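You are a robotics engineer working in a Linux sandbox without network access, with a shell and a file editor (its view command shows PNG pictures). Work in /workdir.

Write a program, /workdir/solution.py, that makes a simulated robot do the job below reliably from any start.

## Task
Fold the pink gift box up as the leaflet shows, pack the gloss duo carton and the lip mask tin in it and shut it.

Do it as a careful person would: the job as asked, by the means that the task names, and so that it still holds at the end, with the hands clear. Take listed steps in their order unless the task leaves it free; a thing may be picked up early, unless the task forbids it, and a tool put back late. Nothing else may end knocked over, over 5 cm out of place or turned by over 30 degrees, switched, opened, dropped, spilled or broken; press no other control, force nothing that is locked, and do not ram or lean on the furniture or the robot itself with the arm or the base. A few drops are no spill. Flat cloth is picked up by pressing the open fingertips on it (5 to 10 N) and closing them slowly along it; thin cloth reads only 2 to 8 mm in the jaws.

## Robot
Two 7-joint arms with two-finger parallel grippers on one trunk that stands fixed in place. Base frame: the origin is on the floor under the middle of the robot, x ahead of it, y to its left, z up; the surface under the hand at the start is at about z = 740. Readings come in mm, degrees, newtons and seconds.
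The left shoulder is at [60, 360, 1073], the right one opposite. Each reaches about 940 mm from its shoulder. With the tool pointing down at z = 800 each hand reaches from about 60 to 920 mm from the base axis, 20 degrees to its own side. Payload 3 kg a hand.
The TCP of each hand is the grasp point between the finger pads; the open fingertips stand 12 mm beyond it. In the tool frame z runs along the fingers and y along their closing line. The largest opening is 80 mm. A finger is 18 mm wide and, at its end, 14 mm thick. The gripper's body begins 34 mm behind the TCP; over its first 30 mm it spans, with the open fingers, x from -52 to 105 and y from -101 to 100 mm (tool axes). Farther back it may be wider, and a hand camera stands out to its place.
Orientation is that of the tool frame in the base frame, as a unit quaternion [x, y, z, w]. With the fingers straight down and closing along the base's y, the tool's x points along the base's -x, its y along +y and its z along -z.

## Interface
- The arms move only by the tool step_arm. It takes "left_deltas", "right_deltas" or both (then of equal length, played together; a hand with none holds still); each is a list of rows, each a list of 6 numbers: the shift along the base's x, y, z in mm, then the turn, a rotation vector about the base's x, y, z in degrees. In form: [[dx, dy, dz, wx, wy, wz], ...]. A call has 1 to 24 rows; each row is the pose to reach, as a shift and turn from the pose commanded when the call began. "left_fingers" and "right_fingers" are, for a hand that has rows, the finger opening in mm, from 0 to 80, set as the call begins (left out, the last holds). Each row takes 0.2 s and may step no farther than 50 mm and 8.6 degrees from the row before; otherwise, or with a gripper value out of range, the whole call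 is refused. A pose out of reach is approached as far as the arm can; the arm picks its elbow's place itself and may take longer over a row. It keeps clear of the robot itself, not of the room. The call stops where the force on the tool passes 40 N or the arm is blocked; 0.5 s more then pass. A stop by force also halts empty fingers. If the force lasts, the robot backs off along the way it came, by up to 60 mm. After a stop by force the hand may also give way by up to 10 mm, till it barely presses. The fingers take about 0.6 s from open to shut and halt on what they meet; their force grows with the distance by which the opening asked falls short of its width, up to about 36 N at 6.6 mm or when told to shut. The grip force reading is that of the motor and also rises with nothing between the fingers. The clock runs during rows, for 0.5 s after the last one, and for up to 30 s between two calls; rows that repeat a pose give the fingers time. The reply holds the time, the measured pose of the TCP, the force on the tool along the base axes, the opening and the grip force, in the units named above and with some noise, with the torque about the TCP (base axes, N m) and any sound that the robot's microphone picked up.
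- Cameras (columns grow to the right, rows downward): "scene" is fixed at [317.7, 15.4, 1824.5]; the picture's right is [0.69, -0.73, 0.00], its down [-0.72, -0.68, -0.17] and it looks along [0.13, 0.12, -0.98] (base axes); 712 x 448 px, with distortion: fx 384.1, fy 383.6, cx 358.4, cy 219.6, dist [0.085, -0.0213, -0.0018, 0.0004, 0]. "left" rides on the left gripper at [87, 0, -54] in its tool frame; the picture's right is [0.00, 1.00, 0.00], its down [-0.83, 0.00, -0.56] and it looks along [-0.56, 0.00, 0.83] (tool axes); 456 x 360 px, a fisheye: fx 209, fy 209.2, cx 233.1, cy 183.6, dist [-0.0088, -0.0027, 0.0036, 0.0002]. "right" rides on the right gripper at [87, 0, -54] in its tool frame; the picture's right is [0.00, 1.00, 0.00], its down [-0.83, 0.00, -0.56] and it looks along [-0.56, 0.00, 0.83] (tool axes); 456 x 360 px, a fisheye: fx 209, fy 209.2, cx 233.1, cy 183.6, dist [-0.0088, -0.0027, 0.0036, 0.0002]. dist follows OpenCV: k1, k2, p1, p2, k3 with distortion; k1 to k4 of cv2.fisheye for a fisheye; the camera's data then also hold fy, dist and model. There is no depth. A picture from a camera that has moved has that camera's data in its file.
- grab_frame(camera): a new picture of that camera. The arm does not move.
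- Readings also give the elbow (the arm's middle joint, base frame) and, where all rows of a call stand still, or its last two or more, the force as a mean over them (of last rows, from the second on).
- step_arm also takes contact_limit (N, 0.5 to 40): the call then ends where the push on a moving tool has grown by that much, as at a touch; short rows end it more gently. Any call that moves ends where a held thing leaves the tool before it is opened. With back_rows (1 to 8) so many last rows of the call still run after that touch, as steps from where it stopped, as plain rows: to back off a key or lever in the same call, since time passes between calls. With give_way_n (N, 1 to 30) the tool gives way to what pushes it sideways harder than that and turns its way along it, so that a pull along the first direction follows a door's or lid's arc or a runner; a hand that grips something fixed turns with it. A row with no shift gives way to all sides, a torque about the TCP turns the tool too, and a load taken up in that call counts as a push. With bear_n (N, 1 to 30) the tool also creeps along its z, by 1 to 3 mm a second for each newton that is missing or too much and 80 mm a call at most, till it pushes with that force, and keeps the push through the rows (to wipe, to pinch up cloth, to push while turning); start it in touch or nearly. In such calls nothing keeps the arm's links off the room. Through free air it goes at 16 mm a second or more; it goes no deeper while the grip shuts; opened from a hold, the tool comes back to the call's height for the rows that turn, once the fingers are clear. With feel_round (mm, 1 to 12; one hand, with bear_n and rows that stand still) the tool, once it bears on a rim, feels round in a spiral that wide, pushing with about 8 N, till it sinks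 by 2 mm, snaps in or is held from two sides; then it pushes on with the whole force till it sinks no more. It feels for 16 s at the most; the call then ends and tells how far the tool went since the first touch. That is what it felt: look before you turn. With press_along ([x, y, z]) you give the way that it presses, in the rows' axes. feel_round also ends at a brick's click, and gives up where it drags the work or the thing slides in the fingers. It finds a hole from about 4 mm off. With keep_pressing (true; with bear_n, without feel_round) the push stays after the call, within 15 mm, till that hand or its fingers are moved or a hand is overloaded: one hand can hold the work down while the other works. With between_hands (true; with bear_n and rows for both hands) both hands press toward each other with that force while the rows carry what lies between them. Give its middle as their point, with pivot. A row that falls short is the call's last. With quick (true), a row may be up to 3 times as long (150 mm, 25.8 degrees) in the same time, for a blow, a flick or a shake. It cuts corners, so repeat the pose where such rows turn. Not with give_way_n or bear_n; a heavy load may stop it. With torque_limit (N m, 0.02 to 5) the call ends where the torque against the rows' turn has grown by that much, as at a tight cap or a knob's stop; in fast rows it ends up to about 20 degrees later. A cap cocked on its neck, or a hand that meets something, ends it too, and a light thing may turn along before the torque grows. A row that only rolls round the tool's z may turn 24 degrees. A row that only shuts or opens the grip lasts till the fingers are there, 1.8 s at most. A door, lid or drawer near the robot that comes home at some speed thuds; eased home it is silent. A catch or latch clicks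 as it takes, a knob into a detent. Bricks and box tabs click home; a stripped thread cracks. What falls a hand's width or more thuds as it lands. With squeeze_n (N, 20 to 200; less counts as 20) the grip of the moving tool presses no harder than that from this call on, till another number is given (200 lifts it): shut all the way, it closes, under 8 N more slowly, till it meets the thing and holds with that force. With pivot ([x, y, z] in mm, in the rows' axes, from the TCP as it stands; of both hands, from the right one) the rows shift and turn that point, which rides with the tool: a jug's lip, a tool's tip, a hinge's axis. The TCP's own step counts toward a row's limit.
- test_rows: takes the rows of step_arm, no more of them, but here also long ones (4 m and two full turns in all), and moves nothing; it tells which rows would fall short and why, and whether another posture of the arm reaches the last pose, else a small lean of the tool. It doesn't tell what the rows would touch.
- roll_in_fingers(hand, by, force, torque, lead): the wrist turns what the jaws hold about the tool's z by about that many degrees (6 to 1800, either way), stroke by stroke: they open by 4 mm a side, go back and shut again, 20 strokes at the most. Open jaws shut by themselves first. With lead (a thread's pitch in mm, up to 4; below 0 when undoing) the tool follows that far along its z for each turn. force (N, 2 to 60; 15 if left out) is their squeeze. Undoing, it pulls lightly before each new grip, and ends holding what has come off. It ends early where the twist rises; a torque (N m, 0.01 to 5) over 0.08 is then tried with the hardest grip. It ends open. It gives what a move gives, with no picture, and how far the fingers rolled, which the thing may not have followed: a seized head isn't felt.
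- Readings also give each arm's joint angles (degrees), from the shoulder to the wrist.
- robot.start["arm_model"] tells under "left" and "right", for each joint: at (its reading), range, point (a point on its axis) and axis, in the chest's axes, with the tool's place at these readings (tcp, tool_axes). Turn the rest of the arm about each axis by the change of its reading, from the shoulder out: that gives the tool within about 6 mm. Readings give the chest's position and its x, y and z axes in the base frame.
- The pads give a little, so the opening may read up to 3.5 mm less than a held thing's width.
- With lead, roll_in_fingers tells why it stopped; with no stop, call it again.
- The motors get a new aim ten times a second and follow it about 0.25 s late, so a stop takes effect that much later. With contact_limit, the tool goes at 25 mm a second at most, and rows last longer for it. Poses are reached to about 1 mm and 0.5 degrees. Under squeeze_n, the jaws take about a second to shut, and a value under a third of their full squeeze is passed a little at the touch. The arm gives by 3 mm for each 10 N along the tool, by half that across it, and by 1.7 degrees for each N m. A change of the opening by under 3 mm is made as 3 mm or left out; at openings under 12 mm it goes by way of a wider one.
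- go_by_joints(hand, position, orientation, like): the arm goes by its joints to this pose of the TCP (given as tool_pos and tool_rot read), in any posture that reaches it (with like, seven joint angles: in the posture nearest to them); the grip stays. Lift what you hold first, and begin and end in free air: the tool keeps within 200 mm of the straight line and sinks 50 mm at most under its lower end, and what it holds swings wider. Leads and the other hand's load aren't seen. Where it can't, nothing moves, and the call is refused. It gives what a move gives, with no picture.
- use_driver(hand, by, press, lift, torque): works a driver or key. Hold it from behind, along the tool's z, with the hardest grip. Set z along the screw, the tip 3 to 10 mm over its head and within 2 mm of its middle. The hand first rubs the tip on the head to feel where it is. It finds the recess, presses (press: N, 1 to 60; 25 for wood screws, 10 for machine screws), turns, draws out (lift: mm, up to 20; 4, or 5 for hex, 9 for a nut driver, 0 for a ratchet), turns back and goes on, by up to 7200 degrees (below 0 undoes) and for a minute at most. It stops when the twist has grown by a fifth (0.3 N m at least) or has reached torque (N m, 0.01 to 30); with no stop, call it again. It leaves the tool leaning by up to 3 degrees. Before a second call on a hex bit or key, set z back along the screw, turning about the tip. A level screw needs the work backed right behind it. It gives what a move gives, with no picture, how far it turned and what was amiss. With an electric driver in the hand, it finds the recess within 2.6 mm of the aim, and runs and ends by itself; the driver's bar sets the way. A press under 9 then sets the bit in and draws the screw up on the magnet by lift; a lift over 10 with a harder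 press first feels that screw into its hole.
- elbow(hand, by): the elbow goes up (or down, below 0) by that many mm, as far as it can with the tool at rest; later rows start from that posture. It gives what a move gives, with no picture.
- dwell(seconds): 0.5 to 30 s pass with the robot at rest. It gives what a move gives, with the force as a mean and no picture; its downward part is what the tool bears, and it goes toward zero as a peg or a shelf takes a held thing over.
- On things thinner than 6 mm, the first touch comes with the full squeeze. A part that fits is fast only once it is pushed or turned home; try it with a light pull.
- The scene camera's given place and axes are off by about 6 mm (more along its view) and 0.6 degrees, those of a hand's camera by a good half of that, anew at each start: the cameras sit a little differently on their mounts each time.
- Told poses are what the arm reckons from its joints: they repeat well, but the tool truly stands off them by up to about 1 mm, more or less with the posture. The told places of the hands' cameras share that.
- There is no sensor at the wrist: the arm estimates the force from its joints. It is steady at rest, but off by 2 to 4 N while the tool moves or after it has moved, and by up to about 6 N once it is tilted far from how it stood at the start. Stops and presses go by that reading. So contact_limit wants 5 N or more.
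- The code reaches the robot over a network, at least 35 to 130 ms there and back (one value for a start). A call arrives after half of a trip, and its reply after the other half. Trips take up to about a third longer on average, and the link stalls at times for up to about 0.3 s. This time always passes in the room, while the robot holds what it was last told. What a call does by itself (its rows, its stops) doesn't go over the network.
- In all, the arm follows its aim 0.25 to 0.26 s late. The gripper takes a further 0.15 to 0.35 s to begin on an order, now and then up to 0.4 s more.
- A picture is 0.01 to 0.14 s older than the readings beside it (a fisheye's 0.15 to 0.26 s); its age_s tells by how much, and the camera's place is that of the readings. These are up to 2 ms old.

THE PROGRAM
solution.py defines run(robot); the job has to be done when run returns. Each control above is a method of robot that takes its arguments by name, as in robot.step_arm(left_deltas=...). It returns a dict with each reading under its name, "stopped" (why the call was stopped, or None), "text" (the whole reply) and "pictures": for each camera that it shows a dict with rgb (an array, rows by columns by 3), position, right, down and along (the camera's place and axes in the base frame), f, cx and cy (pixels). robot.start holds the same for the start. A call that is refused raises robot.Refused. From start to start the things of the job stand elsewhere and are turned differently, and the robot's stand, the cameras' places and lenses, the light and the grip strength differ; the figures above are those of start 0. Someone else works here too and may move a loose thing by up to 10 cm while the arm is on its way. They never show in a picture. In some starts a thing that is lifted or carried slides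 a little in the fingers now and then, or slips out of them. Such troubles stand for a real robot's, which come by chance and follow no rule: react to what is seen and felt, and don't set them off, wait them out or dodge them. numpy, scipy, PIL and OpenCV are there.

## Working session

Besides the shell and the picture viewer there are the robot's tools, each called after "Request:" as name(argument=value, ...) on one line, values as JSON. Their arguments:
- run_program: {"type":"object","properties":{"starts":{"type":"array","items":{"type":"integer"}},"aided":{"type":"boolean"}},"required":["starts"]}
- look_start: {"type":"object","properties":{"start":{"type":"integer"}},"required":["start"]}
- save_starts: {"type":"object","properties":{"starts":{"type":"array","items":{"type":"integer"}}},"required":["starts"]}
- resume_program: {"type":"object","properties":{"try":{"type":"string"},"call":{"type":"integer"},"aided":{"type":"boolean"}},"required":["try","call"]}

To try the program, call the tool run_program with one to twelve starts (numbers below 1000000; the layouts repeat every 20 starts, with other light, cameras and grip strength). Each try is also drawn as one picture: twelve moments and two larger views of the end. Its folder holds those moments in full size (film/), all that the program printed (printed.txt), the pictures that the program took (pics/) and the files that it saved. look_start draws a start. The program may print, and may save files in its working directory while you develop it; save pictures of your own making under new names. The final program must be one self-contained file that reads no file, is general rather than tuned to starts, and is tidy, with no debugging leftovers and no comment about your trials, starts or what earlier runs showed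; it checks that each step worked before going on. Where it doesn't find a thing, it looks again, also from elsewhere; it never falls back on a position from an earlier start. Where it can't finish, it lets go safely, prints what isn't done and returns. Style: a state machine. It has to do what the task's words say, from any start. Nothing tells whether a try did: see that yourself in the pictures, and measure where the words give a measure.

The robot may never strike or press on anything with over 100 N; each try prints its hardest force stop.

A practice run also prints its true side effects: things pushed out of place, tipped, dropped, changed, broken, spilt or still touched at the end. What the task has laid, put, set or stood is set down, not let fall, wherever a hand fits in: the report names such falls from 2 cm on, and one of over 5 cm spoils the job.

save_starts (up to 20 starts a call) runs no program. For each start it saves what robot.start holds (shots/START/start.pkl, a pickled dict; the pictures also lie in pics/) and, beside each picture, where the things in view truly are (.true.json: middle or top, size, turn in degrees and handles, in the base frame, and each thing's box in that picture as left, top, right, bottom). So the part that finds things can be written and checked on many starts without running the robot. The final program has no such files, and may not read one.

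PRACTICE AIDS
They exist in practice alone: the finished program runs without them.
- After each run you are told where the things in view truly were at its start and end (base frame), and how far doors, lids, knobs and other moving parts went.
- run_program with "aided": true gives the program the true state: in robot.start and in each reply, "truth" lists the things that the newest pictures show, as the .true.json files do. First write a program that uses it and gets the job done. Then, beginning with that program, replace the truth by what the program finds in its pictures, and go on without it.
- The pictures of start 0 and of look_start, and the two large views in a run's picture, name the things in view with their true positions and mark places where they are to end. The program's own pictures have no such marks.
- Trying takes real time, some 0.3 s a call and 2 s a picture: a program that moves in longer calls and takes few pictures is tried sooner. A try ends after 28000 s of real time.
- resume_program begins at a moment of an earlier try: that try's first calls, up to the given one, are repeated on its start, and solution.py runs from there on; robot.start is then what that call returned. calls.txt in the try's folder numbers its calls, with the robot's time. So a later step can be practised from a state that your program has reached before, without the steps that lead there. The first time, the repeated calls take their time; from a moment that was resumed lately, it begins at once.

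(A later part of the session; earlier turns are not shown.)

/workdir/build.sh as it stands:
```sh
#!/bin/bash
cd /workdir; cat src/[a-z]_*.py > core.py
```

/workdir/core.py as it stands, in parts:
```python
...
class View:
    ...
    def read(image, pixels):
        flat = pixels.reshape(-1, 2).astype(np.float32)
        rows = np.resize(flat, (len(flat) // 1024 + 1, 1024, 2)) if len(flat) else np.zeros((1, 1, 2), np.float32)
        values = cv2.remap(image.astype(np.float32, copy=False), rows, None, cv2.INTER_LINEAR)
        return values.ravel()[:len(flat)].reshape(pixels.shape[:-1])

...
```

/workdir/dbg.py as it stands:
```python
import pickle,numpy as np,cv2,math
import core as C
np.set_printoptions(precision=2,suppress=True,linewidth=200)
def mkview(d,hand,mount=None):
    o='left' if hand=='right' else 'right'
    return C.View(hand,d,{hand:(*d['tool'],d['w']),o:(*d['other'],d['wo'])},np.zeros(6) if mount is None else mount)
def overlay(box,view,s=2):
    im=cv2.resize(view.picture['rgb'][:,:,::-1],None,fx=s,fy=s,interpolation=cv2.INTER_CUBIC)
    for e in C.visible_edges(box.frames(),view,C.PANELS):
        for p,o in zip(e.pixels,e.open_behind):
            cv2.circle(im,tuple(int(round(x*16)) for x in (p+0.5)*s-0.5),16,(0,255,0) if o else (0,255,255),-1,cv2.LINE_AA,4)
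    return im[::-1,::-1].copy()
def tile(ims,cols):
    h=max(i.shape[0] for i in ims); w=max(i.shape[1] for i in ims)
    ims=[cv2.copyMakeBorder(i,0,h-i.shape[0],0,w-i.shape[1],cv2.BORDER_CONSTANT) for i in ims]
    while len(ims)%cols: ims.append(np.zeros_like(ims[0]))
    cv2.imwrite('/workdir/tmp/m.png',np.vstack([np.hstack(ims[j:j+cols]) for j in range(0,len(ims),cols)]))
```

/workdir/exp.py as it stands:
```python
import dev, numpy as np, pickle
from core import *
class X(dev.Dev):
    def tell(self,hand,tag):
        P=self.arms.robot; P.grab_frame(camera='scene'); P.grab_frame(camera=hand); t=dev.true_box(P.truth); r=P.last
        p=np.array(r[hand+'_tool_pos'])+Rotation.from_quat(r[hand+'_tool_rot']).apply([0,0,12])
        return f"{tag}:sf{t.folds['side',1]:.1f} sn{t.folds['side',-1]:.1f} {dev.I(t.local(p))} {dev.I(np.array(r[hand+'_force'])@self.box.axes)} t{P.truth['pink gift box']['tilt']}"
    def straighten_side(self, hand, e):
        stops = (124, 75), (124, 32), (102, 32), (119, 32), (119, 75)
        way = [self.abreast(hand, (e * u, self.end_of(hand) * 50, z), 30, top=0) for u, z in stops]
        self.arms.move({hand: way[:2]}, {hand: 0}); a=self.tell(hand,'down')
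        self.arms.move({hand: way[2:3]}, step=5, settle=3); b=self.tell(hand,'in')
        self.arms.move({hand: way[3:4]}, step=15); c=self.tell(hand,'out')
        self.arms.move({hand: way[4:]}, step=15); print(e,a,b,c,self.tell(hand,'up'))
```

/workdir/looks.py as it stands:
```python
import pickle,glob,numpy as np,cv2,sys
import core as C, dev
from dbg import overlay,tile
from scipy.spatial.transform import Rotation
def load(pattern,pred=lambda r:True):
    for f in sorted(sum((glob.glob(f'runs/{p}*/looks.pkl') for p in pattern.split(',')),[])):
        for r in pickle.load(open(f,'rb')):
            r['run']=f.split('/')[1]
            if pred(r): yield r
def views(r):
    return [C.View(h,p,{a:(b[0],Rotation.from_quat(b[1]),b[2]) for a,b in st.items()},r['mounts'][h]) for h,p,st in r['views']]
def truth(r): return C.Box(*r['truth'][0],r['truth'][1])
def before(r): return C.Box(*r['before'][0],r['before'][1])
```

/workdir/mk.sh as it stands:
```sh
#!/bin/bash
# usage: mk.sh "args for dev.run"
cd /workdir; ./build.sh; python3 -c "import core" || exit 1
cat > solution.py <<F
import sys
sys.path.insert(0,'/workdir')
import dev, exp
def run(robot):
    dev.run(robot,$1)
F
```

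Request:
resume_program(try="092_start46", call=98, aided=true)

```text
start 46: the program ran to its end; ended at 258 s after 88 calls; force stops 0; side effects: none; picture: runs/097_start46/film.png
truly, at the start (base frame, mm): pink gift box middle [612.0, -70.0, 741.0], turned 28.0 degrees; gloss duo carton middle [612.0, 358.0, 749.0], turned 161.0 degrees; pink gift box inside top [611.0, -69.0, 743.0], turned 28.0 degrees; lip mask tin middle [535.0, -373.0, 749.0], turned -109.0 degrees; pink gift box right lid wing middle [606.0, 161.0, 741.0], turned to 0.0 degrees (shut 90.0, open 0.0); pink gift box lid middle [516.0, 108.0, 741.0], turned to 0.0 degrees (shut 90.0, open 0.0); pink gift box right back ear middle [663.0, 75.0, 741.0], turned to 0.0 degrees (shut 90.0, open 0.0); pink gift box lid flap middle [471.0, 192.0, 741.0], turned to 0.0 degrees (shut 90.0, open 0.0); pink gift box back wall middle [563.0, 21.0, 741.0], turned to -0.0 degrees (shut 90.0, open 0.0); pink gift box left front ear middle [563.0, -219.0, 741.0], turned to -0.0 degrees (shut 90.0, open 0.0); pink gift box left side middle [512.0, -125.0, 741.0], turned to 0.0 degrees (shut 90.0, open 0.0); pink gift box left lid wing middle [423.0, 62.0, 741.0], turned to 0.0 degrees (shut 90.0, open 0.0); pink gift box right side middle [713.0, -16.0, 741.0], turned to 0.0 degrees (shut 90.0, open 0.0); pink gift box left back ear middle [463.0, -33.0, 741.0], turned to 0.0 degrees (shut 90.0, open 0.0); gift box leaflet middle [901.0, 99.0, 873.0], turned -95.0 degrees; pink gift box front wall middle [662.0, -162.0, 741.0], turned to -0.0 degrees (shut 90.0, open 0.0)
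truly, at the end (base frame, mm): pink gift box middle [533.0, -34.0, 742.0], turned -1.0 degrees; gloss duo carton middle [612.0, 358.0, 749.0], turned 161.0 degrees; pink gift box inside top [533.0, -33.0, 743.0], turned -1.0 degrees; lip mask tin middle [536.0, -407.0, 749.0], turned -109.0 degrees; pink gift box lid flap middle [538.0, 264.0, 742.0], turned to 0.2 degrees (shut 90.0, open 0.0); pink gift box inner wall middle [530.0, -190.0, 742.0], turned to -0.0 degrees (shut 90.0, open 0.0); pink gift box lid middle [537.0, 169.0, 741.0], turned to 0.1 degrees (shut 90.0, open 0.0); pink gift box wall top middle [531.0, -164.0, 742.0], turned to 0.7 degrees (shut 90.0, open 0.0); pink gift box right front ear middle [601.0, -116.0, 770.0], turned to 85.6 degrees (shut 90.0, open 0.0); pink gift box front wall middle [531.0, -139.0, 742.0], turned to 0.0 degrees (shut 90.0, open 0.0); pink gift box right lid wing middle [641.0, 170.0, 742.0], turned to 0.3 degrees (shut 90.0, open 0.0); pink gift box left front ear middle [466.0, -113.0, 767.0], turned to 85.9 degrees (shut 90.0, open 0.0); pink gift box left lid wing middle [433.0, 174.0, 742.0], turned to 0.2 degrees (shut 90.0, open 0.0); pink gift box back wall middle [535.0, 70.0, 742.0], turned to -0.1 degrees (shut 90.0, open 0.0); pink gift box right back ear middle [607.0, 44.0, 769.0], turned to 85.8 degrees (shut 90.0, open 0.0); pink gift box right side middle [630.0, -36.0, 764.0], turned to 76.1 degrees (shut 90.0, open 0.0)
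truly, parts that move: pink gift box right lid wing turns from 90 (shut) to 0 (open) degrees: 0 at the start, 0 to 0.3 on the way, 0.3 at the end; pink gift box lid turns from 90 (shut) to 0 (open) degrees: 0 at the start, -0.1 to 0.7 on the way, 0.1 at the end; pink gift box right back ear turns from 90 (shut) to 0 (open) degrees: 0 at the start, -0.9 to 147.8 on the way, 85.8 at the end; pink gift box lid flap turns from 90 (shut) to 0 (open) degrees: 0 at the start, 0 to 0.2 on the way, 0.2 at the end; pink gift box back wall turns from 90 (shut) to 0 (open) degrees: -0 at the start, -0.3 to 0.6 on the way, -0.1 at the end; pink gift box left front ear turns from 90 (shut) to 0 (open) degrees: -0 at the start, -7.5 to 148.6 on the way, 85.9 at the end; pink gift box left side turns from 90 (shut) to 0 (open) degrees: 0 at the start, 0 to 92.3 on the way, 84 at the end; pink gift box left lid wing turns from 90 (shut) to 0 (open) degrees: 0 at the start, 0 to 0.2 on the way, 0.2 at the end
[98] t=150 fold_back_ears (531,-33,-91)
-1 down:sf69.8 sn72.3 (-123,-50,32) (-2,-1,1) t0 in:sf69.8 sn92.3 (-108,-49,33) (-10,-3,6) t0 out:sf69.8 sn83.8 (-122,-49,33) (-1,-1,-1) t0 up:sf69.8 sn83.8 (-122,-48,75) (-2,0,0) t0
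1 down:sf70.3 sn83.8 (121,-54,32) (-3,-1,1) t0 in:sf92.2 sn83.8 (105,-54,35) (4,-2,4) t0 out:sf75.6 sn83.8 (119,-53,33) (-4,-2,2) t0 up:sf75.6 sn83.8 (119,-53,75) (-2,-1,0) t0
  142 err[0.1 0.1 0.2] moved 3 sn=85/84 ben=89/84 sf=76/76 bef=91/86
[142] t=203 fold_front_ears (532,-34,-91)
-1 down:sf70.8 sn74.4 (-125,48,32) (1,-1,-1) t0 in:sf70.8 sn92.0 (-108,48,33) (-7,2,2) t0 out:sf70.8 sn84.0 (-123,47,33) (1,-1,0) t0 up:sf70.8 sn84.0 (-123,47,75) (0,0,-2) t0
1 down:sf71.6 sn84.0 (120,49,33) (1,-1,-2) t0 in:sf92.0 sn84.0 (104,50,36) (8,0,4) t0 out:sf74.9 sn84.0 (118,49,34) (3,3,0) t0 up:sf76.1 sn84.0 (117,49,75) (0,0,-3) t0
  186 err[0.6 0.5 0.2] moved 1 sn=85/84 fen=90/86 sf=77/76 fef=84/86
[186] t=258 start_roll (534,-33,-91)
```

```bash
cd /workdir && sed -i 's/stops = (124, 75), (124, 32), (102, 32), (119, 32), (119, 75)/stops = (124, 75), (124, 38), (104, 39), (117, 42), (119, 75)/' exp.py src/f_bench.py && ./mk.sh "resume=('092_start46',98),stop='start_roll',cls=exp.X"
```

```text
(no output)
```

Request:
resume_program(try="092_start46", call=98, aided=true)

```text
start 46: the program ran to its end; ended at 256 s after 88 calls; force stops 0; side effects: none; picture: runs/098_start46/film.png
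truly, at the start (base frame, mm): pink gift box middle [612.0, -70.0, 741.0], turned 28.0 degrees; gloss duo carton middle [612.0, 358.0, 749.0], turned 161.0 degrees; pink gift box inside top [611.0, -69.0, 743.0], turned 28.0 degrees; lip mask tin middle [535.0, -373.0, 749.0], turned -109.0 degrees; pink gift box right lid wing middle [606.0, 161.0, 741.0], turned to 0.0 degrees (shut 90.0, open 0.0); pink gift box lid middle [516.0, 108.0, 741.0], turned to 0.0 degrees (shut 90.0, open 0.0); pink gift box right back ear middle [663.0, 75.0, 741.0], turned to 0.0 degrees (shut 90.0, open 0.0); pink gift box lid flap middle [471.0, 192.0, 741.0], turned to 0.0 degrees (shut 90.0, open 0.0); pink gift box back wall middle [563.0, 21.0, 741.0], turned to -0.0 degrees (shut 90.0, open 0.0); pink gift box left front ear middle [563.0, -219.0, 741.0], turned to -0.0 degrees (shut 90.0, open 0.0); pink gift box left side middle [512.0, -125.0, 741.0], turned to 0.0 degrees (shut 90.0, open 0.0); pink gift box left lid wing middle [423.0, 62.0, 741.0], turned to 0.0 degrees (shut 90.0, open 0.0); pink gift box right side middle [713.0, -16.0, 741.0], turned to 0.0 degrees (shut 90.0, open 0.0); pink gift box left back ear middle [463.0, -33.0, 741.0], turned to 0.0 degrees (shut 90.0, open 0.0); gift box leaflet middle [901.0, 99.0, 873.0], turned -95.0 degrees; pink gift box front wall middle [662.0, -162.0, 741.0], turned to -0.0 degrees (shut 90.0, open 0.0)
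truly, at the end (base frame, mm): pink gift box middle [532.0, -33.0, 742.0], turned -1.0 degrees; gloss duo carton middle [612.0, 358.0, 749.0], turned 161.0 degrees; pink gift box inside top [532.0, -32.0, 743.0], turned -1.0 degrees; lip mask tin middle [536.0, -407.0, 749.0], turned -109.0 degrees; pink gift box lid flap middle [537.0, 264.0, 742.0], turned to 0.2 degrees (shut 90.0, open 0.0); pink gift box inner wall middle [529.0, -189.0, 742.0], turned to -0.0 degrees (shut 90.0, open 0.0); pink gift box lid middle [535.0, 170.0, 741.0], turned to 0.0 degrees (shut 90.0, open 0.0); pink gift box wall top middle [530.0, -164.0, 742.0], turned to 0.7 degrees (shut 90.0, open 0.0); pink gift box right front ear middle [597.0, -115.0, 768.0], turned to 85.6 degrees (shut 90.0, open 0.0); pink gift box front wall middle [530.0, -138.0, 742.0], turned to -0.0 degrees (shut 90.0, open 0.0); pink gift box right lid wing middle [639.0, 171.0, 742.0], turned to 0.3 degrees (shut 90.0, open 0.0); pink gift box left front ear middle [465.0, -112.0, 767.0], turned to 86.4 degrees (shut 90.0, open 0.0); pink gift box left lid wing middle [431.0, 175.0, 742.0], turned to 0.2 degrees (shut 90.0, open 0.0); pink gift box back wall middle [533.0, 71.0, 742.0], turned to -0.1 degrees (shut 90.0, open 0.0); pink gift box right back ear middle [602.0, 46.0, 767.0], turned to 85.7 degrees (shut 90.0, open 0.0); pink gift box right side middle [626.0, -35.0, 764.0], turned to 82.0 degrees (shut 90.0, open 0.0)
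truly, parts that move: pink gift box right lid wing turns from 90 (shut) to 0 (open) degrees: 0 at the start, 0 to 0.3 on the way, 0.3 at the end; pink gift box lid turns from 90 (shut) to 0 (open) degrees: 0 at the start, 0 to 0.7 on the way, 0 at the end; pink gift box right back ear turns from 90 (shut) to 0 (open) degrees: 0 at the start, -0.9 to 148.3 on the way, 85.7 at the end; pink gift box lid flap turns from 90 (shut) to 0 (open) degrees: 0 at the start, 0 to 0.2 on the way, 0.2 at the end; pink gift box back wall turns from 90 (shut) to 0 (open) degrees: -0 at the start, -0.4 to 0.6 on the way, -0.1 at the end; pink gift box left front ear turns from 90 (shut) to 0 (open) degrees: -0 at the start, -7.5 to 149.3 on the way, 86.4 at the end; pink gift box left side turns from 90 (shut) to 0 (open) degrees: 0 at the start, 0 to 92.3 on the way, 84 at the end; pink gift box left lid wing turns from 90 (shut) to 0 (open) degrees: 0 at the start, 0 to 0.2 on the way, 0.2 at the end
[98] t=150 fold_back_ears (531,-33,-91)
-1 down:sf70.6 sn71.7 (-122,-50,39) (-3,-1,0) t0 in:sf70.6 sn92.3 (-104,-51,39) (-6,-2,2) t0 out:sf70.6 sn83.8 (-115,-50,42) (-2,-1,1) t0 up:sf70.6 sn83.8 (-118,-51,75) (-2,-1,0) t0
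1 down:sf70.6 sn83.8 (125,-53,38) (-2,-1,1) t0 in:sf91.8 sn83.8 (106,-53,39) (-1,0,0) t0 out:sf81.8 sn83.8 (117,-53,41) (-2,-1,0) t0 up:sf81.8 sn83.8 (120,-53,75) (-3,-2,0) t0
  142 err[1.  1.2 0.4] moved 2 sn=85/84 ben=83/84 sf=82/82 bef=84/86
[142] t=203 fold_front_ears (532,-33,-91)
-1 down:sf71.7 sn74.3 (-125,49,39) (1,0,-3) t0 in:sf71.7 sn92.0 (-106,49,39) (-2,1,-2) t0 out:sf71.7 sn84.1 (-117,49,43) (1,0,-2) t0 up:sf71.7 sn84.0 (-120,50,76) (0,-2,-2) t0
1 down:sf71.7 sn84.0 (123,48,39) (0,0,-2) t0 in:sf92.0 sn84.0 (104,48,40) (4,0,-3) t0 out:sf82.0 sn84.0 (116,47,42) (-1,-1,-1) t0 up:sf82.0 sn84.0 (118,48,75) (2,-2,-4) t0
  186 err[ 0.2 -0.2  0.3] moved 1 sn=85/84 fen=86/86 sf=83/82 fef=90/86
[186] t=256 start_roll (532,-33,-91)
```

```bash
cd /workdir && ./build.sh; for f in src/*.py; do awk -v f=$f 'length>120{print f":"FNR": "length}' $f; done | wc -l; cat > /tmp/u.py <<'E'
import ast,collections
s=open('core.py').read(); t=ast.parse(s)
loads=collections.Counter(n.id for n in ast.walk(t) if isinstance(n,ast.Name) and isinstance(n.ctx,ast.Load))
attrs=collections.Counter(n.attr for n in ast.walk(t) if isinstance(n,ast.Attribute) and isinstance(n.ctx,ast.Load))
for n in ast.walk(t):
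    if isinstance(n,(ast.FunctionDef,ast.ClassDef)) and not loads[n.name] and not attrs[n.name]: print('def',n.name)
    if isinstance(n,ast.Attribute) and isinstance(n.ctx,ast.Store) and not attrs[n.attr]: print('attr',n.attr)
    if isinstance(n,ast.FunctionDef):
        L={m.id for m in ast.walk(n) if isinstance(m,ast.Name) and isinstance(m.ctx,ast.Load)}
        for m in ast.walk(n):
            if isinstance(m,ast.Name) and isinstance(m.ctx,ast.Store) and m.id not in L and m.id!='_': print('local',n.name,m.id)
        for a in n.args.args:
            if a.arg not in L and a.arg!='self': print('arg',n.name,a.arg)
for n in t.body:
    if isinstance(n,ast.Assign):
        for m in ast.walk(n):
            if isinstance(m,ast.Name) and isinstance(m.ctx,ast.Store) and not loads[m.id]: print('global',m.id)
    if isinstance(n,(ast.Import,ast.ImportFrom)):
        for a in n.names:
            if not loads[a.asname or a.name]: print('import',a.name)
E
python3 /tmp/u.py; cat > /tmp/v.py <<'E'
from looks import *
import collections
c=collections.Counter()
for r in load('07[6-9],082,092',lambda r:r['state']=='survey' and r['n']<=3):
    vs=views(r)
    res=[(g.name[:3],v.hand[0],g.find(v)) for g in C.GOODS for v in vs]
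    c[tuple((a,b) for a,b,p in res if p)]+=1
    for a,b,p in res:
        if p and (a,b) in (('glo','r'),('lip','l')): print(r['run'],a,b,p.centre)
print(c)
E
./py /tmp/v.py
```

```text
32
077_start22 lip l [ 486.35 -203.46]
078_start24 glo r [409.44 334.05]
078_start26 glo r [610.78 369.58]
079_start20 glo r [519.24 391.54]
079_start20 lip l [ 530.62 -327.85]
079_start22 lip l [ 486.18 -203.17]
079_start25 glo r [443.23 435.51]
079_start25 lip l [ 419.95 -231.46]
079_start27 glo r [491.91 364.46]
079_start29 lip l [ 477.83 -219.97]
079_start30 lip l [ 449.7  -175.22]
082_start22 lip l [ 486.4  -203.38]
082_start27 glo r [492.06 364.67]
082_start31 glo r [530.81 468.15]
082_start31 lip l [ 511.82 -268.54]
082_start32 glo r [533.8  408.95]
082_start33 glo r [444.8  321.79]
082_start34 glo r [647.5  471.99]
082_start34 lip l [ 593.47 -237.95]
082_start35 glo r [496.57 451.94]
082_start36 glo r [528.81 386.33]
082_start37 glo r [433.5 416. ]
082_start37 lip l [ 406.65 -241.62]
082_start38 lip l [ 431.69 -216.31]
092_start33 glo r [444.65 321.74]
092_start34 glo r [647.58 471.72]
092_start34 lip l [ 593.13 -237.74]
092_start37 glo r [432.64 415.24]
092_start37 lip l [ 406.84 -241.29]
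092_start39 glo r [644.5 359.5]
092_start43 glo r [588.39 311.54]
092_start44 glo r [407.48 342.67]
092_start46 glo r [610.4 365.7]
092_start48 glo r [459.8 306.7]
092_start57 glo r [434.62 410.11]
Counter({(('glo', 'l'), ('glo', 'r'), ('lip', 'r')): 11, (('glo', 'l'), ('lip', 'l'), ('lip', 'r')): 6, (('glo', 'l'), ('glo', 'r'), ('lip', 'l'), ('lip', 'r')): 6, (('glo', 'l'), ('lip', 'r')): 2, (('glo', 'r'), ('lip', 'r')): 2, (('glo', 'l'), ('glo', 'r'), ('lip', 'l')): 1, (('glo', 'l'), ('glo', 'r')): 1, (('glo', 'r'),): 1})
```

```bash
cd /workdir; ls; wc -l src/*; cat build.sh mk.sh; cat src/a_base.py src/b_model.py
```

```text
__pycache__
build.sh
core.py
dbg.py
dev.py
ed.py
exp.py
kin.py
lib.py
looks.py
mk.sh
mont.py
pics
pr.sh
py
runs
shots
solution.py
src
src_v1
start0
t_cal.py
t_edge.py
t_find.py
t_find2.py
t_fit.py
t_kin.py
t_leaf.py
t_mount.py
t_mount2.py
t_rect.py
t_shape.py
tmp
vis.py
   54 src/a_base.py
  128 src/b_model.py
  223 src/c_view.py
  125 src/d_find.py
  129 src/e_arms.py
  372 src/f_bench.py
  405 src/g_job.py
 1436 total
#!/bin/bash
cd /workdir; cat src/[a-z]_*.py > core.py
#!/bin/bash
# usage: mk.sh "args for dev.run"
cd /workdir; ./build.sh; python3 -c "import core" || exit 1
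cat > solution.py <<F
import sys
sys.path.insert(0,'/workdir')
import dev, exp
def run(robot):
    dev.run(robot,$1)
F
"""Fold a mailer box from its flat blank, pack a carton and a tin in it and shut it.

Box frame: the origin lies on the table under the middle of the box's floor, v runs toward the
front wall, u across it away from the robot, z up. Lengths are in mm, angles in degrees.
"""
import math
import re
from collections import Counter, namedtuple
from contextlib import suppress
from functools import cached_property

import cv2
import numpy as np
from scipy.spatial.transform import Rotation

TABLE_Z = 740.0
UP = np.array([0.0, 0.0, 1.0])
HANDS = ("left", "right")
NEAR, FAR = -1, 1


class Trouble(Exception):
    """A step went wrong; it may be tried again after a new look."""


class GiveUp(Exception):
    """The job cannot be finished."""


def sin(degrees):
    return math.sin(math.radians(degrees))


def cos(degrees):
    return math.cos(math.radians(degrees))


def unit(vectors):
    vectors = np.asarray(vectors, float)
    return vectors / (np.linalg.norm(vectors, axis=-1, keepdims=True) + 1e-12)


def turn(axis, degrees):
    return Rotation.from_rotvec(unit(axis) * math.radians(degrees))


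def wrap(degrees, period=360):
    return (degrees + period / 2) % period - period / 2


def grid(*axes):
    return np.stack(np.meshgrid(*axes, indexing="ij"), -1)


# ---------------------------------------------------------------- the card

HALF_CARD = 1.3
SIDE_HINGE, SIDE_EDGE = 91.5, 137.0
END_HINGE, EAR_HINGE = 81.5, 78.5
TOP_HINGE, INNER_HINGE, INNER_EDGE = 126.5, 133.5, 177.5
LID_HINGE, FLAP_HINGE, FLAP_EDGE = -127.0, -280.0, -316.0
WING_HINGE, WING_EDGE = 87.0, 123.5
WALL = 45.5


class Panel:
    """A convex piece of the blank. Its outline starts and ends on the crease that carries it."""

    def __init__(self, parent, outward, outline, creases=()):
        self.parent = parent
        self.outline = np.array(outline, float)
        self.pivot = np.r_[self.outline[0], HALF_CARD]
        self.axis = np.cross(np.r_[outward, 0.0], UP)
        sides = np.roll(self.outline, -1, 0) - self.outline
        self.normals = unit(sides[:, ::-1] * [1, -1])
        self.normals *= np.sign(((self.outline - self.outline.mean(0)) * self.normals).sum(1))[:, None]
        self.limits = (self.outline * self.normals).sum(1)
        rim = []
        for i, side in enumerate(sides):
            count = int(np.linalg.norm(side) / 5)
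            is_cut = i not in creases and i != len(sides) - 1
            for k in range(count if count > 1 else 0):
                point = self.outline[i] + side * (k + 1) / (count + 1)
                rim.append((*point, HALF_CARD, *self.normals[i], 0, is_cut))
        self.rim = np.array(rim)
        contour = (self.outline[:, None] + np.linspace(0, 1, 7)[:-1, None] * sides[:, None]).reshape(-1, 2)
        self.contour = np.c_[contour, np.full(len(contour), HALF_CARD)]

    def covers(self, points, margin=0):
        return (points[:, :2] @ self.normals.T <= self.limits + margin).all(1)


def cut_blank():
    def mirrored(half):
        return half + [(-u, v) for u, v in half[::-1]]

    panels = {
        "floor": Panel(None, (0, 1), mirrored([(SIDE_HINGE, -END_HINGE), (SIDE_HINGE, END_HINGE)]), (0, 1, 2)),
        "front": Panel("floor", (0, 1), mirrored([(92, END_HINGE), (92, TOP_HINGE)]), (1,)),
        "top": Panel("front", (0, 1), mirrored([(88, TOP_HINGE), (88, INNER_HINGE)]), (1,)),
        "inner": Panel("top", (0, 1), mirrored([(88.5, INNER_HINGE), (86, INNER_EDGE)])),
        "back": Panel("floor", (0, -1), mirrored([(92, -END_HINGE), (92, LID_HINGE)]), (1,)),
        "lid": Panel("back", (0, -1), mirrored([(WING_HINGE, LID_HINGE), (WING_HINGE, FLAP_HINGE)]), (0, 1, 2)),
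        "flap": Panel("lid", (0, -1), mirrored([(82, FLAP_HINGE), (70.3, FLAP_EDGE)])),
    }
    side = [(SIDE_HINGE, -EAR_HINGE), (SIDE_EDGE, -EAR_HINGE), (SIDE_EDGE, EAR_HINGE), (SIDE_HINGE, EAR_HINGE)]
    front_ear = [(95, EAR_HINGE), (95, 137.5), (124, 137.5), (135, 119), (135, EAR_HINGE)]
    back_ear = [(95, -EAR_HINGE), (95, -130.4), (125, -130.4), (135, -110), (135, -EAR_HINGE)]
    wing = [(WING_HINGE, -132), (101, -139), (114, -154), (WING_EDGE, -174), (WING_EDGE, -259), (WING_HINGE, -273)]
    for e in (NEAR, FAR):
        flip = np.array([e, 1])
        panels["side", e] = Panel("floor", (e, 0), side * flip, (0, 2))
        panels["front ear", e] = Panel(("side", e), (0, 1), front_ear * flip)
        panels["back ear", e] = Panel(("side", e), (0, -1), back_ear * flip)
        panels["wing", e] = Panel("lid", (e, 0), wing * flip)
    tabs = panels["inner"].rim
    panels["inner"].rim = tabs[(tabs[:, 4] < 0.9) | (abs(abs(tabs[:, 0]) - 49) > 21)]
    return panels


PANELS = cut_blank()
CREASES = [name for name in PANELS if name != "floor"]
SIDES, BACK_EARS, FRONT_EARS, WINGS = ([(kind, FAR), (kind, NEAR)] for kind in ("side", "back ear", "front ear", "wing"))


class Box:
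    """Where the box lies and how far each crease is folded."""

    def __init__(self, x, y, heading, folds=None):
        self.pose = np.array([x, y, heading], float)
        self.folds = dict(folds) if folds else dict.fromkeys(CREASES, 0.0)

    @property
    def origin(self):
        return np.r_[self.pose[:2], TABLE_Z]

    @property
    def axes(self):
        v = np.array([cos(self.pose[2]), sin(self.pose[2]), 0])
        u = np.cross(v, UP)
        return np.column_stack([u if u[0] > 0 else -u, v, UP])

    def world(self, points):
        return self.origin + np.asarray(points, float) @ self.axes.T

    def local(self, points):
        return (np.asarray(points, float) - self.origin) @ self.axes

    def offset_from(self, other):
        """How far either end of the blank lies from the other box's, across and along it."""
        ends = np.array([(0, END_HINGE, 0), (0, FLAP_HINGE, 0)])
        return abs(other.local(self.world(ends)) - ends).max(0)[:2]

    def short_of(self, angle, creases):
        return [crease for crease in creases if self.folds[crease] < angle]

    def frames(self):
        """For each panel, the map (R, t) from the flat blank's coordinates to the base frame."""
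        frames = {"floor": (self.axes, self.origin)}
        for name in CREASES:
            panel = PANELS[name]
            R, t = frames[panel.parent]
            fold = cv2.Rodrigues(panel.axis * math.radians(self.folds[name]))[0]
            frames[name] = R @ fold, t + R @ (panel.pivot - fold @ panel.pivot)
        return frames

    def height(self):
        return max((PANELS[name].outline @ R[2, :2]).max() + t[2] for name, (R, t) in self.frames().items()) - TABLE_Z


def first_hit(frames, eye, targets, but=None):
    """Along each ray from the eye, where the card is first met: 1 is at the target, inf nowhere."""
    nearest = np.full(len(targets), np.inf)
    for name, (R, t) in frames.items():
        if name != but:
            start, rays = (eye - t) @ R, (targets - eye) @ R
            along = (HALF_CARD - start[2]) / (rays[:, 2] + 1e-9)
            met = (along > 0) & (along < nearest) & PANELS[name].covers(start + along[:, None] * rays, 0.5)
            nearest[met] = along[met]
    return nearest
```

```bash
cd /workdir; cat src/c_view.py src/d_find.py
```

```text
# ---------------------------------------------------------------- pictures

def hand_boxes(opening, with_camera):
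    """Boxes (low and high corner, tool frame) that enclose a hand."""
    gap = opening / 2
    boxes = [((-36, -106, -110), (36, 106, -31))]
    for inner, outer, x, z in ((gap - 2, gap + 18, 12, (-12, 14)), (gap + 2, gap + 48, 16, (-36, -8))):
        boxes += [((-x, inner, z[0]), (x, outer, z[1])), ((-x, -outer, z[0]), (x, -inner, z[1]))]
    if with_camera:
        boxes += [((-58, -30, -120), (112, 30, -36)), ((-80, -80, -350), (80, 80, -110))]
    return np.array(boxes, float)


class View:
    """A hand camera's picture, with its colours measured against the grey of the table."""

    def __init__(self, hand, picture, hands, mount):
        self.hand, self.picture = hand, picture
        self.hands = [(p, r.as_matrix(), hand_boxes(w, h != hand)) for h, (p, r, w) in hands.items()]
        self.aim(mount)
        rgb = cv2.GaussianBlur(picture["rgb"].astype(np.float32), (0, 0), 0.7) + 4
        red, blue = np.log(rgb[..., 0] / rgb[..., 1]), np.log(rgb[..., 2] / rgb[..., 1])
        grey = (rgb[..., 1] > 60) & (np.hypot(red, blue) < 0.22)
        red0, blue0 = (np.median(red[grey]), np.median(blue[grey])) if grey.any() else (0.0, 0.0)
        self.red, self.blue = red - red0, blue - blue0
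        self.light = np.log(rgb.mean(2))
        hue = np.clip((self.blue + 0.2) / 0.12, 0, 1) * np.clip((0.55 - self.blue) / 0.15, 0, 1)
        self.pink = np.clip((self.red - 0.08) / 0.16, 0, 1) * hue
        self.rose = (rgb[..., 0] * math.exp(-red0) - rgb[..., 1]) * hue

    def aim(self, mount):
        """Correct the given camera by a shift and a turn in its own axes, and by its arm's error in x and y."""
        axes = np.column_stack([self.picture[k] for k in ("right", "down", "along")])
        self.eye = np.asarray(self.picture["position"]) + axes @ mount[:3] + np.r_[mount[6:], 0]
        self.axes = axes @ cv2.Rodrigues(np.radians(mount[3:6]))[0]

    def project(self, points):
        c, k = self.picture, self.picture["dist"]
        ray = (points - self.eye) @ self.axes
        radius = np.hypot(ray[..., 0], ray[..., 1]) + 1e-9
        angle = np.arctan2(radius, ray[..., 2])
        a2 = angle * angle
        scale = angle * (1 + a2 * (k[0] + a2 * (k[1] + a2 * (k[2] + a2 * k[3])))) / radius
        return ray[..., :2] * scale[..., None] * [c["f"], c["fy"]] + [c["cx"], c["cy"]]

    def in_frame(self, pixels):
        size = np.array(self.light.shape[::-1])
        return (abs(pixels - size / 2) < size / 2 - 5).all(-1) & (np.linalg.norm(pixels - size / 2, axis=-1) < 0.47 * size[0])

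    def sees(self, points):
        """Which points lie in the picture and not behind a hand."""
        seen = self.in_frame(self.project(points))
        for position, R, boxes in self.hands:
            start, rays = (self.eye - position) @ R, (points - self.eye) @ R + 1e-9
            for low, high in boxes:
                a, b = (low - start) / rays, (high - start) / rays
                enter, leave = np.minimum(a, b).max(-1), np.maximum(a, b).min(-1)
                seen &= (enter > leave) | (leave < 0) | (enter > 1)
        return seen

    @cached_property
    def evidence(self):
        """For each pixel, whether it speaks for the card or against it; 0 where a hand is in the way."""
        c = self.picture
        offsets = (grid(*map(np.arange, self.pink.shape))[..., ::-1] - [c["cx"], c["cy"]]) / c["f"]
        angle = np.linalg.norm(offsets[::2, ::2], axis=-1, keepdims=True)
        rays = np.concatenate([unit(offsets[::2, ::2]) * np.sin(angle), np.cos(angle)], -1) @ self.axes.T
        reach = (self.eye[2] - TABLE_Z) / np.maximum(-rays[..., 2:], 0.3)
        seen = cv2.resize(np.uint8(self.sees(self.eye + reach * rays)), self.pink.shape[::-1])
        return (self.pink - 0.5) * seen

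    @staticmethod
    def read(image, pixels):
        flat = pixels.reshape(-1, 2).astype(np.float32)
        rows = np.resize(flat, (len(flat) // 1024 + 1, 1024, 2)) if len(flat) else np.zeros((1, 1, 2), np.float32)
        values = cv2.remap(image.astype(np.float32, copy=False), rows, None, cv2.INTER_LINEAR)
        return values.ravel()[:len(flat)].reshape(pixels.shape[:-1])

    def at(self, image, points):
        return self.read(image, self.project(points))


# ---------------------------------------------------------------- fitting the box to pictures

MOUNT_SPREAD = [3, 3, 5, 0.35, 0.35, 0.35, 0.7, 0.7]

Edges = namedtuple("Edges", "name flat pixels normals open_behind beyond")


def visible_edges(frames, view, names):
    """Points of the panels' rims that show as edges, each with a step outward in the picture.

    A step is a pixel or, seen from close by, about a millimetre."""
    found = []
    for name in names:
        R, t = frames[name]
        rim = PANELS[name].rim
        flat, outward, is_cut = rim[:, :3].copy(), rim[:, 3:6] @ R.T, rim[:, 6] > 0
        rays = unit(flat @ R.T + t - view.eye)
        facing = -rays @ R[:, 2]
        flat[:, 2] += HALF_CARD * np.sign(facing) * is_cut
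        along = np.cross(R[:, 2], outward)
        across = unit(np.cross(rays, along))
        across *= np.sign((across * outward).sum(1))[:, None]
        flat += HALF_CARD * (across @ R) * ~is_cut[:, None]
        points = flat @ R.T + t
        beyond = points + 4 * across
        distance = np.linalg.norm(points - view.eye, axis=1)
        behind = (first_hit(frames, view.eye, beyond, name) - 1) * distance
        keep = (abs(facing) > 0.1) & (first_hit(frames, view.eye, points - across, name) > 1 - 2 / distance)
        keep &= (np.isinf(behind) | (is_cut & (behind > 8))) & view.sees(beyond) & view.sees(points - 3 * across)
        if keep.any():
            points, along, beyond = points[keep], along[keep], beyond[keep]
            pixels = view.project(points)
            normals = unit((view.project(points + along) - pixels)[:, ::-1] * [1, -1])
            normals *= np.sign(((view.project(beyond) - pixels) * normals).sum(1))[:, None]
            normals *= np.maximum(1, 1.1 * view.picture["f"] / distance[keep])[:, None]
            found.append(Edges(name, flat[keep], pixels, normals, np.isinf(behind[keep]), beyond))
    return found


def contrast(view, edges, reach):
    """How much the card's colour falls off across each edge, at offsets up to reach steps."""
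    offsets = np.arange(-reach - 1.5, reach + 1.6, 0.5)
    rose = view.read(view.rose, edges.pixels[:, None] + offsets[:, None] * edges.normals[:, None])
    fall = (rose[:, :-6] - rose[:, 6:]) / np.maximum(rose.max(1, keepdims=True), 8)
    return offsets[3:-3], np.where(edges.open_behind[:, None], fall, abs(fall))


def locate_edges(view, edges, reach):
    """For each edge point, the offset in steps at which the picture has it, and a weight."""
    offsets, fall = contrast(view, edges, reach)
    best = (fall * (1 - 0.3 * (offsets / reach) ** 2)).argmax(1)
    strength = fall[np.arange(len(fall)), best]
    peak = np.maximum(fall - 0.6 * strength[:, None], 0) * (abs(offsets - offsets[best, None]) <= 1.5)
    weight = np.clip((strength - 0.12) / 0.25, 0, 1) * (abs(offsets[best]) < reach)
    return peak @ offsets / (peak.sum(1) + 1e-9), weight * np.where(edges.open_behind, 1, 0.3)


def refine(box, views, creases=(), reaches=(8, 5, 3, 2.5), mounts=None):
    """Fit the box's pose, the given creases and, if given, the camera mounts to the edges seen.

    Returns the share of the box's outline that the pictures bear out."""
    creases, hands = list(creases), list(mounts or ())
    spread = np.r_[np.array([0.8, 0.8, 0.3]) * (30 if hands else 1), [4] * len(creases), MOUNT_SPREAD * len(hands)]
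    values = np.concatenate([box.pose, [box.folds[c] for c in creases]] + [mounts[h] for h in hands])
    prior = np.r_[values[:3 + len(creases)], np.zeros(len(MOUNT_SPREAD) * len(hands))]

    def apply(values):
        box.pose = values[:3].copy()
        box.folds.update(zip(creases, values[3:]))
        for hand, mount in zip(hands, values[3 + len(creases):].reshape(-1, len(MOUNT_SPREAD))):
            mounts[hand] = mount.copy()
        for view in views if hands else ():
            view.aim(mounts[view.hand])
        return box.frames()

    def across(frames):
        return np.concatenate([(view.project(e.flat @ frames[e.name][0].T + frames[e.name][1]) * e.normals).sum(1)
                               / (e.normals ** 2).sum(1) for view, e in seen])

    for reach in reaches:
        frames = apply(values)
        seen = [(view, e) for view in views for e in visible_edges(frames, view, PANELS)]
        outline = np.concatenate([e.open_behind for _, e in seen] + [[]]) > 0
        if outline.sum() < 30:
            return 0.0
        offsets, weights = map(np.concatenate, zip(*(locate_edges(view, e, reach) for view, e in seen)))
        here = across(frames)
        slopes = np.column_stack([(across(apply(values + step)) - here) / 0.05 for step in 0.05 * np.eye(len(values))])
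        change = np.zeros(len(values))
        for scale in np.geomspace(reach, max(0.6, reach / 6), 5):
            misses = offsets - slopes @ change
            weighted = slopes.T * weights / (1 + (misses / scale) ** 2) ** 2
            change = np.linalg.solve(weighted @ slopes + np.diag(spread ** -2.0),
                                     weighted @ offsets + (prior - values) / spread ** 2)
        values = values + change
    apply(values)
    return float(((abs(offsets - slopes @ change) < 1.5) & (weights > 0.3))[outline].mean())


def agreement(box, views, names):
    """How well the pictures bear out the box's silhouette and the edges of the named panels."""
    frames, score = box.frames(), 0.0
    for view in views:
        mask = np.zeros(view.pink.shape, np.uint8)
        for name, (R, t) in frames.items():
            cv2.fillPoly(mask, [np.int32(16 * view.project(PANELS[name].contour @ R.T + t))], 1, shift=4)
        score += (view.evidence * mask).sum() / 8
        for edges in visible_edges(frames, view, names):
            score += (np.minimum(contrast(view, edges, 1)[1].max(1), 0.5) - 0.2).sum()
    return score


def scan_crease(box, views, crease):
    """Set one crease to the angle that suits the pictures best."""
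    carried = [crease]
    carried += (name for name in CREASES if PANELS[name].parent in carried)
    expected = box.folds[crease]

    def score(angle):
        box.folds[crease] = angle
        return agreement(box, views, carried) - min(abs(angle - expected), 30) / 10

    coarse = max(np.r_[expected, np.arange(0, 125, 6)], key=score)
    box.folds[crease] = max(coarse + np.arange(-4, 5, 2), key=score)


def fit(box, views, creases=()):
    """Measure the box's pose and the given creases. Returns the share of its outline that is borne out."""
    share = refine(box, views)
    for _ in range(3 if creases else 0):
        before = dict(box.folds)
        for crease in sorted(creases, key=CREASES.index):
            scan_crease(box, views, crease)
        share = refine(box, views, creases, (4, 3, 2.5))
        if max(abs(box.folds[crease] - before[crease]) for crease in creases) < 8:
            break
    if 0.3 < share < 0.85:
        raised = [crease for crease in CREASES if crease in creases or box.folds[crease] > 8]
        raised += [ear for ear in BACK_EARS + FRONT_EARS if ear not in raised and PANELS[ear].parent in raised]
        share = refine(box, views, raised, (4, 3, 2.5))
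    return share


# ---------------------------------------------------------------- finding things on the table

CELL = 5.0
TABLE = grid(np.arange(0, 1100, CELL), np.arange(-850, 950, CELL), [TABLE_Z])[:, :, 0]
GOOD_HEIGHT = 19.0
CARTON_LENGTH, CARTON_WIDTH, TIN_WIDTH = 115.0, 48.0, 52.0

Place = namedtuple("Place", "centre heading")


def search(box, views, headings):
    """Put the box where, of all places and these headings, its shadow best covers the pink."""
    evidence = [np.float32((view.at(view.pink, TABLE) - 0.5) * view.sees(TABLE)) for view in views]
    evidence = [cv2.copyMakeBorder(image, *[70] * 4, cv2.BORDER_CONSTANT) for image in evidence]
    patch = (box.origin + grid(*[CELL * np.arange(-70, 71)] * 2, [0])).reshape(-1, 3)
    best = -np.inf, box.pose
    for heading in headings:
        frames = Box(*box.pose[:2], heading, box.folds).frames()
        shadows = [np.float32(first_hit(frames, view.eye, patch) < 1).reshape(141, 141) for view in views]
        score = sum(cv2.matchTemplate(image, shadow, cv2.TM_CCORR) for image, shadow in zip(evidence, shadows))
        if score.max() > best[0]:
            best = score.max(), np.r_[TABLE[np.unravel_index(score.argmax(), score.shape)][:2], heading]
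    box.pose = best[1]


def find_box(box, views, most_turn=180):
    """Find the box anywhere in view. Returns the share of its outline that is borne out."""
    search(box, views, box.pose[2] + np.arange(-most_turn, most_turn + 1, 10))
    search(box, views, box.pose[2] + np.arange(-8, 9, 2))
    return refine(box, views, reaches=(10, 6, 4, 2.5, 2.5))


def follow_box(box, views, expected, thorough):
    """The box as it now is, with the expected folds measured; None if the pictures do not bear it out."""
    def guesses():
        for moved in (False, True):
            for folds in ({**box.folds, **expected}, box.folds) if expected else (box.folds,):
                guess = Box(*box.pose, folds)
                if moved:
                    find_box(guess, views, 40)
                yield guess, [crease for crease in expected if crease != "inner"]
        pose, folds = (best or box).pose, (best or box).folds
        for bend in (20, -20, 40) if thorough and folds["back"] > 8 else ():
            yield Box(*pose, {**folds, "back": folds["back"] - 0.7 * bend, "lid": folds["lid"] + bend}), ["back", "lid", "flap"]

    best, least = None, 0.5
    for candidate, creases in guesses():
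        share = fit(candidate, views, creases)
        if share > least:
            best, least = candidate, share + 0.1
        if least > 0.95:
            break
    return best


def lines_across(starts, most_slant):
    """Points along straight lines over the table, by slant, by x at y = 0, and by y."""
    slants = np.tan(np.radians(np.arange(-most_slant, most_slant + 0.1, 1.0)))
    slant, start, y = np.moveaxis(grid(slants, starts, np.arange(-350, 450, 10.0)), -1, 0)
    return np.stack([start + slant * y, y, np.full_like(y, TABLE_Z)], -1)


def find_table_edge(views):
    """Points along the table's near edge, where the dark floor ends; None if it does not show."""
    lines, steps, counts = lines_across(np.arange(170, 560, 2.0), 12), 0, 1
    for view in views:
        light, seen = np.exp(view.at(view.light, lines)), view.in_frame(view.project(lines))
        step = np.minimum((light[:, 4:] - light[:, :-4]) / np.percentile(light, 80), 0.5)
        steps, counts = steps + (step * seen[:, 2:-2]).sum(-1), counts + seen[:, 2:-2].sum(-1)
    score = steps / counts
    return lines[:, 2:-2][np.unravel_index(score.argmax(), score.shape)] if score.max() > 0.12 else None


def find_leaflet_foot(views, nearest):
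    """Points along the dark line on which the leaflet stands; None if it does not show."""
    lines, darks, counts = lines_across(np.arange(nearest, nearest + 300, 4.0), 22), 0, 1e-9
    for view in views:
        dark = cv2.morphologyEx(view.light, cv2.MORPH_BLACKHAT, np.ones((7, 7))) * (view.pink < 0.5)
        seen = view.sees(lines)
        darks, counts = darks + np.minimum(view.at(dark, lines), 0.12) * seen, counts + seen
    marked = darks / counts > 0.05
    score = (darks / counts * marked).sum(-1)
    best = np.unravel_index(score.argmax(), score.shape)
    return lines[best][marked[best]] if marked[best].sum() > 20 else None


def find_carton(view):
    """The blue patch of the carton's size that shows both at its foot's and at its top's height."""
    coarse = (view.at(view.blue, TABLE + [0, 0, GOOD_HEIGHT / 2]) > 0.45) & view.sees(TABLE)
    density = cv2.blur(np.float32(coarse), (13, 13))
    patch = TABLE[np.unravel_index(density.argmax(), density.shape)] + grid(*[np.arange(-125, 126.0)] * 2, [0])[:, :, 0]
    blue = np.minimum(*(view.at(view.blue, patch + [0, 0, z]) for z in (1, GOOD_HEIGHT))) * view.sees(patch)
    for least in (0.42, 0.3, 0.2, 0.55):
        mask = cv2.morphologyEx(np.uint8(blue > least), cv2.MORPH_CLOSE, np.ones((9, 9)))
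        count, labels, stats, _ = cv2.connectedComponentsWithStats(mask)
        if count > 1:
            spots = patch[labels == 1 + stats[1:, cv2.CC_STAT_AREA].argmax(), :2]
            centre, (a, b), angle = cv2.minAreaRect(np.float32(spots))
            if abs(max(a, b) - CARTON_LENGTH) < 12 and abs(min(a, b) - CARTON_WIDTH) < 10:
                return Place(np.array(centre), wrap(angle if a > b else angle + 90, 180))
    return None


def find_tin(view):
    """The pale disc of the tin's size, darker all round, with pink print in its middle."""
    rays = np.array([(cos(a), sin(a), 0) for a in range(0, 360, 15)])
    centres = TABLE[view.sees(TABLE)] + [0, 0, GOOD_HEIGHT]
    middle, inner, outer = (view.project(centres[:, None] + radius * rays) for radius in (7, 19, TIN_WIDTH / 2 + 4))
    step = np.clip(view.read(view.light, inner) - view.read(view.light, outer), -0.2, 0.4)
    red = view.read(view.red, inner)
    tint = np.hypot(red, view.read(view.blue, inner)).mean(1)
    printed = view.read(view.red, middle).mean(1) - red.mean(1)
    score = (step.mean(1) - 0.7 * step.std(1) - np.maximum(tint - 0.1, 0)) * np.clip(printed / 0.04, 0, 1)
    if score.max() < 0.11:
        return None
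    centre = centres[score.argmax()]
    radii = np.arange(TIN_WIDTH / 2 - 8, TIN_WIDTH / 2 + 8, 0.5)
    for _ in range(3):
        light = view.at(view.light, centre + radii[:, None, None] * rays)
        rim = radii[2:-2][(light[:-4] - light[4:]).argmax(0)]
        kept = abs(rim - np.median(rim)) < 5
        centre[:2] += np.linalg.lstsq(np.c_[rays[kept, :2], np.ones(kept.sum())], rim[kept], rcond=None)[0][:2]
    return Place(centre[:2], None)
```

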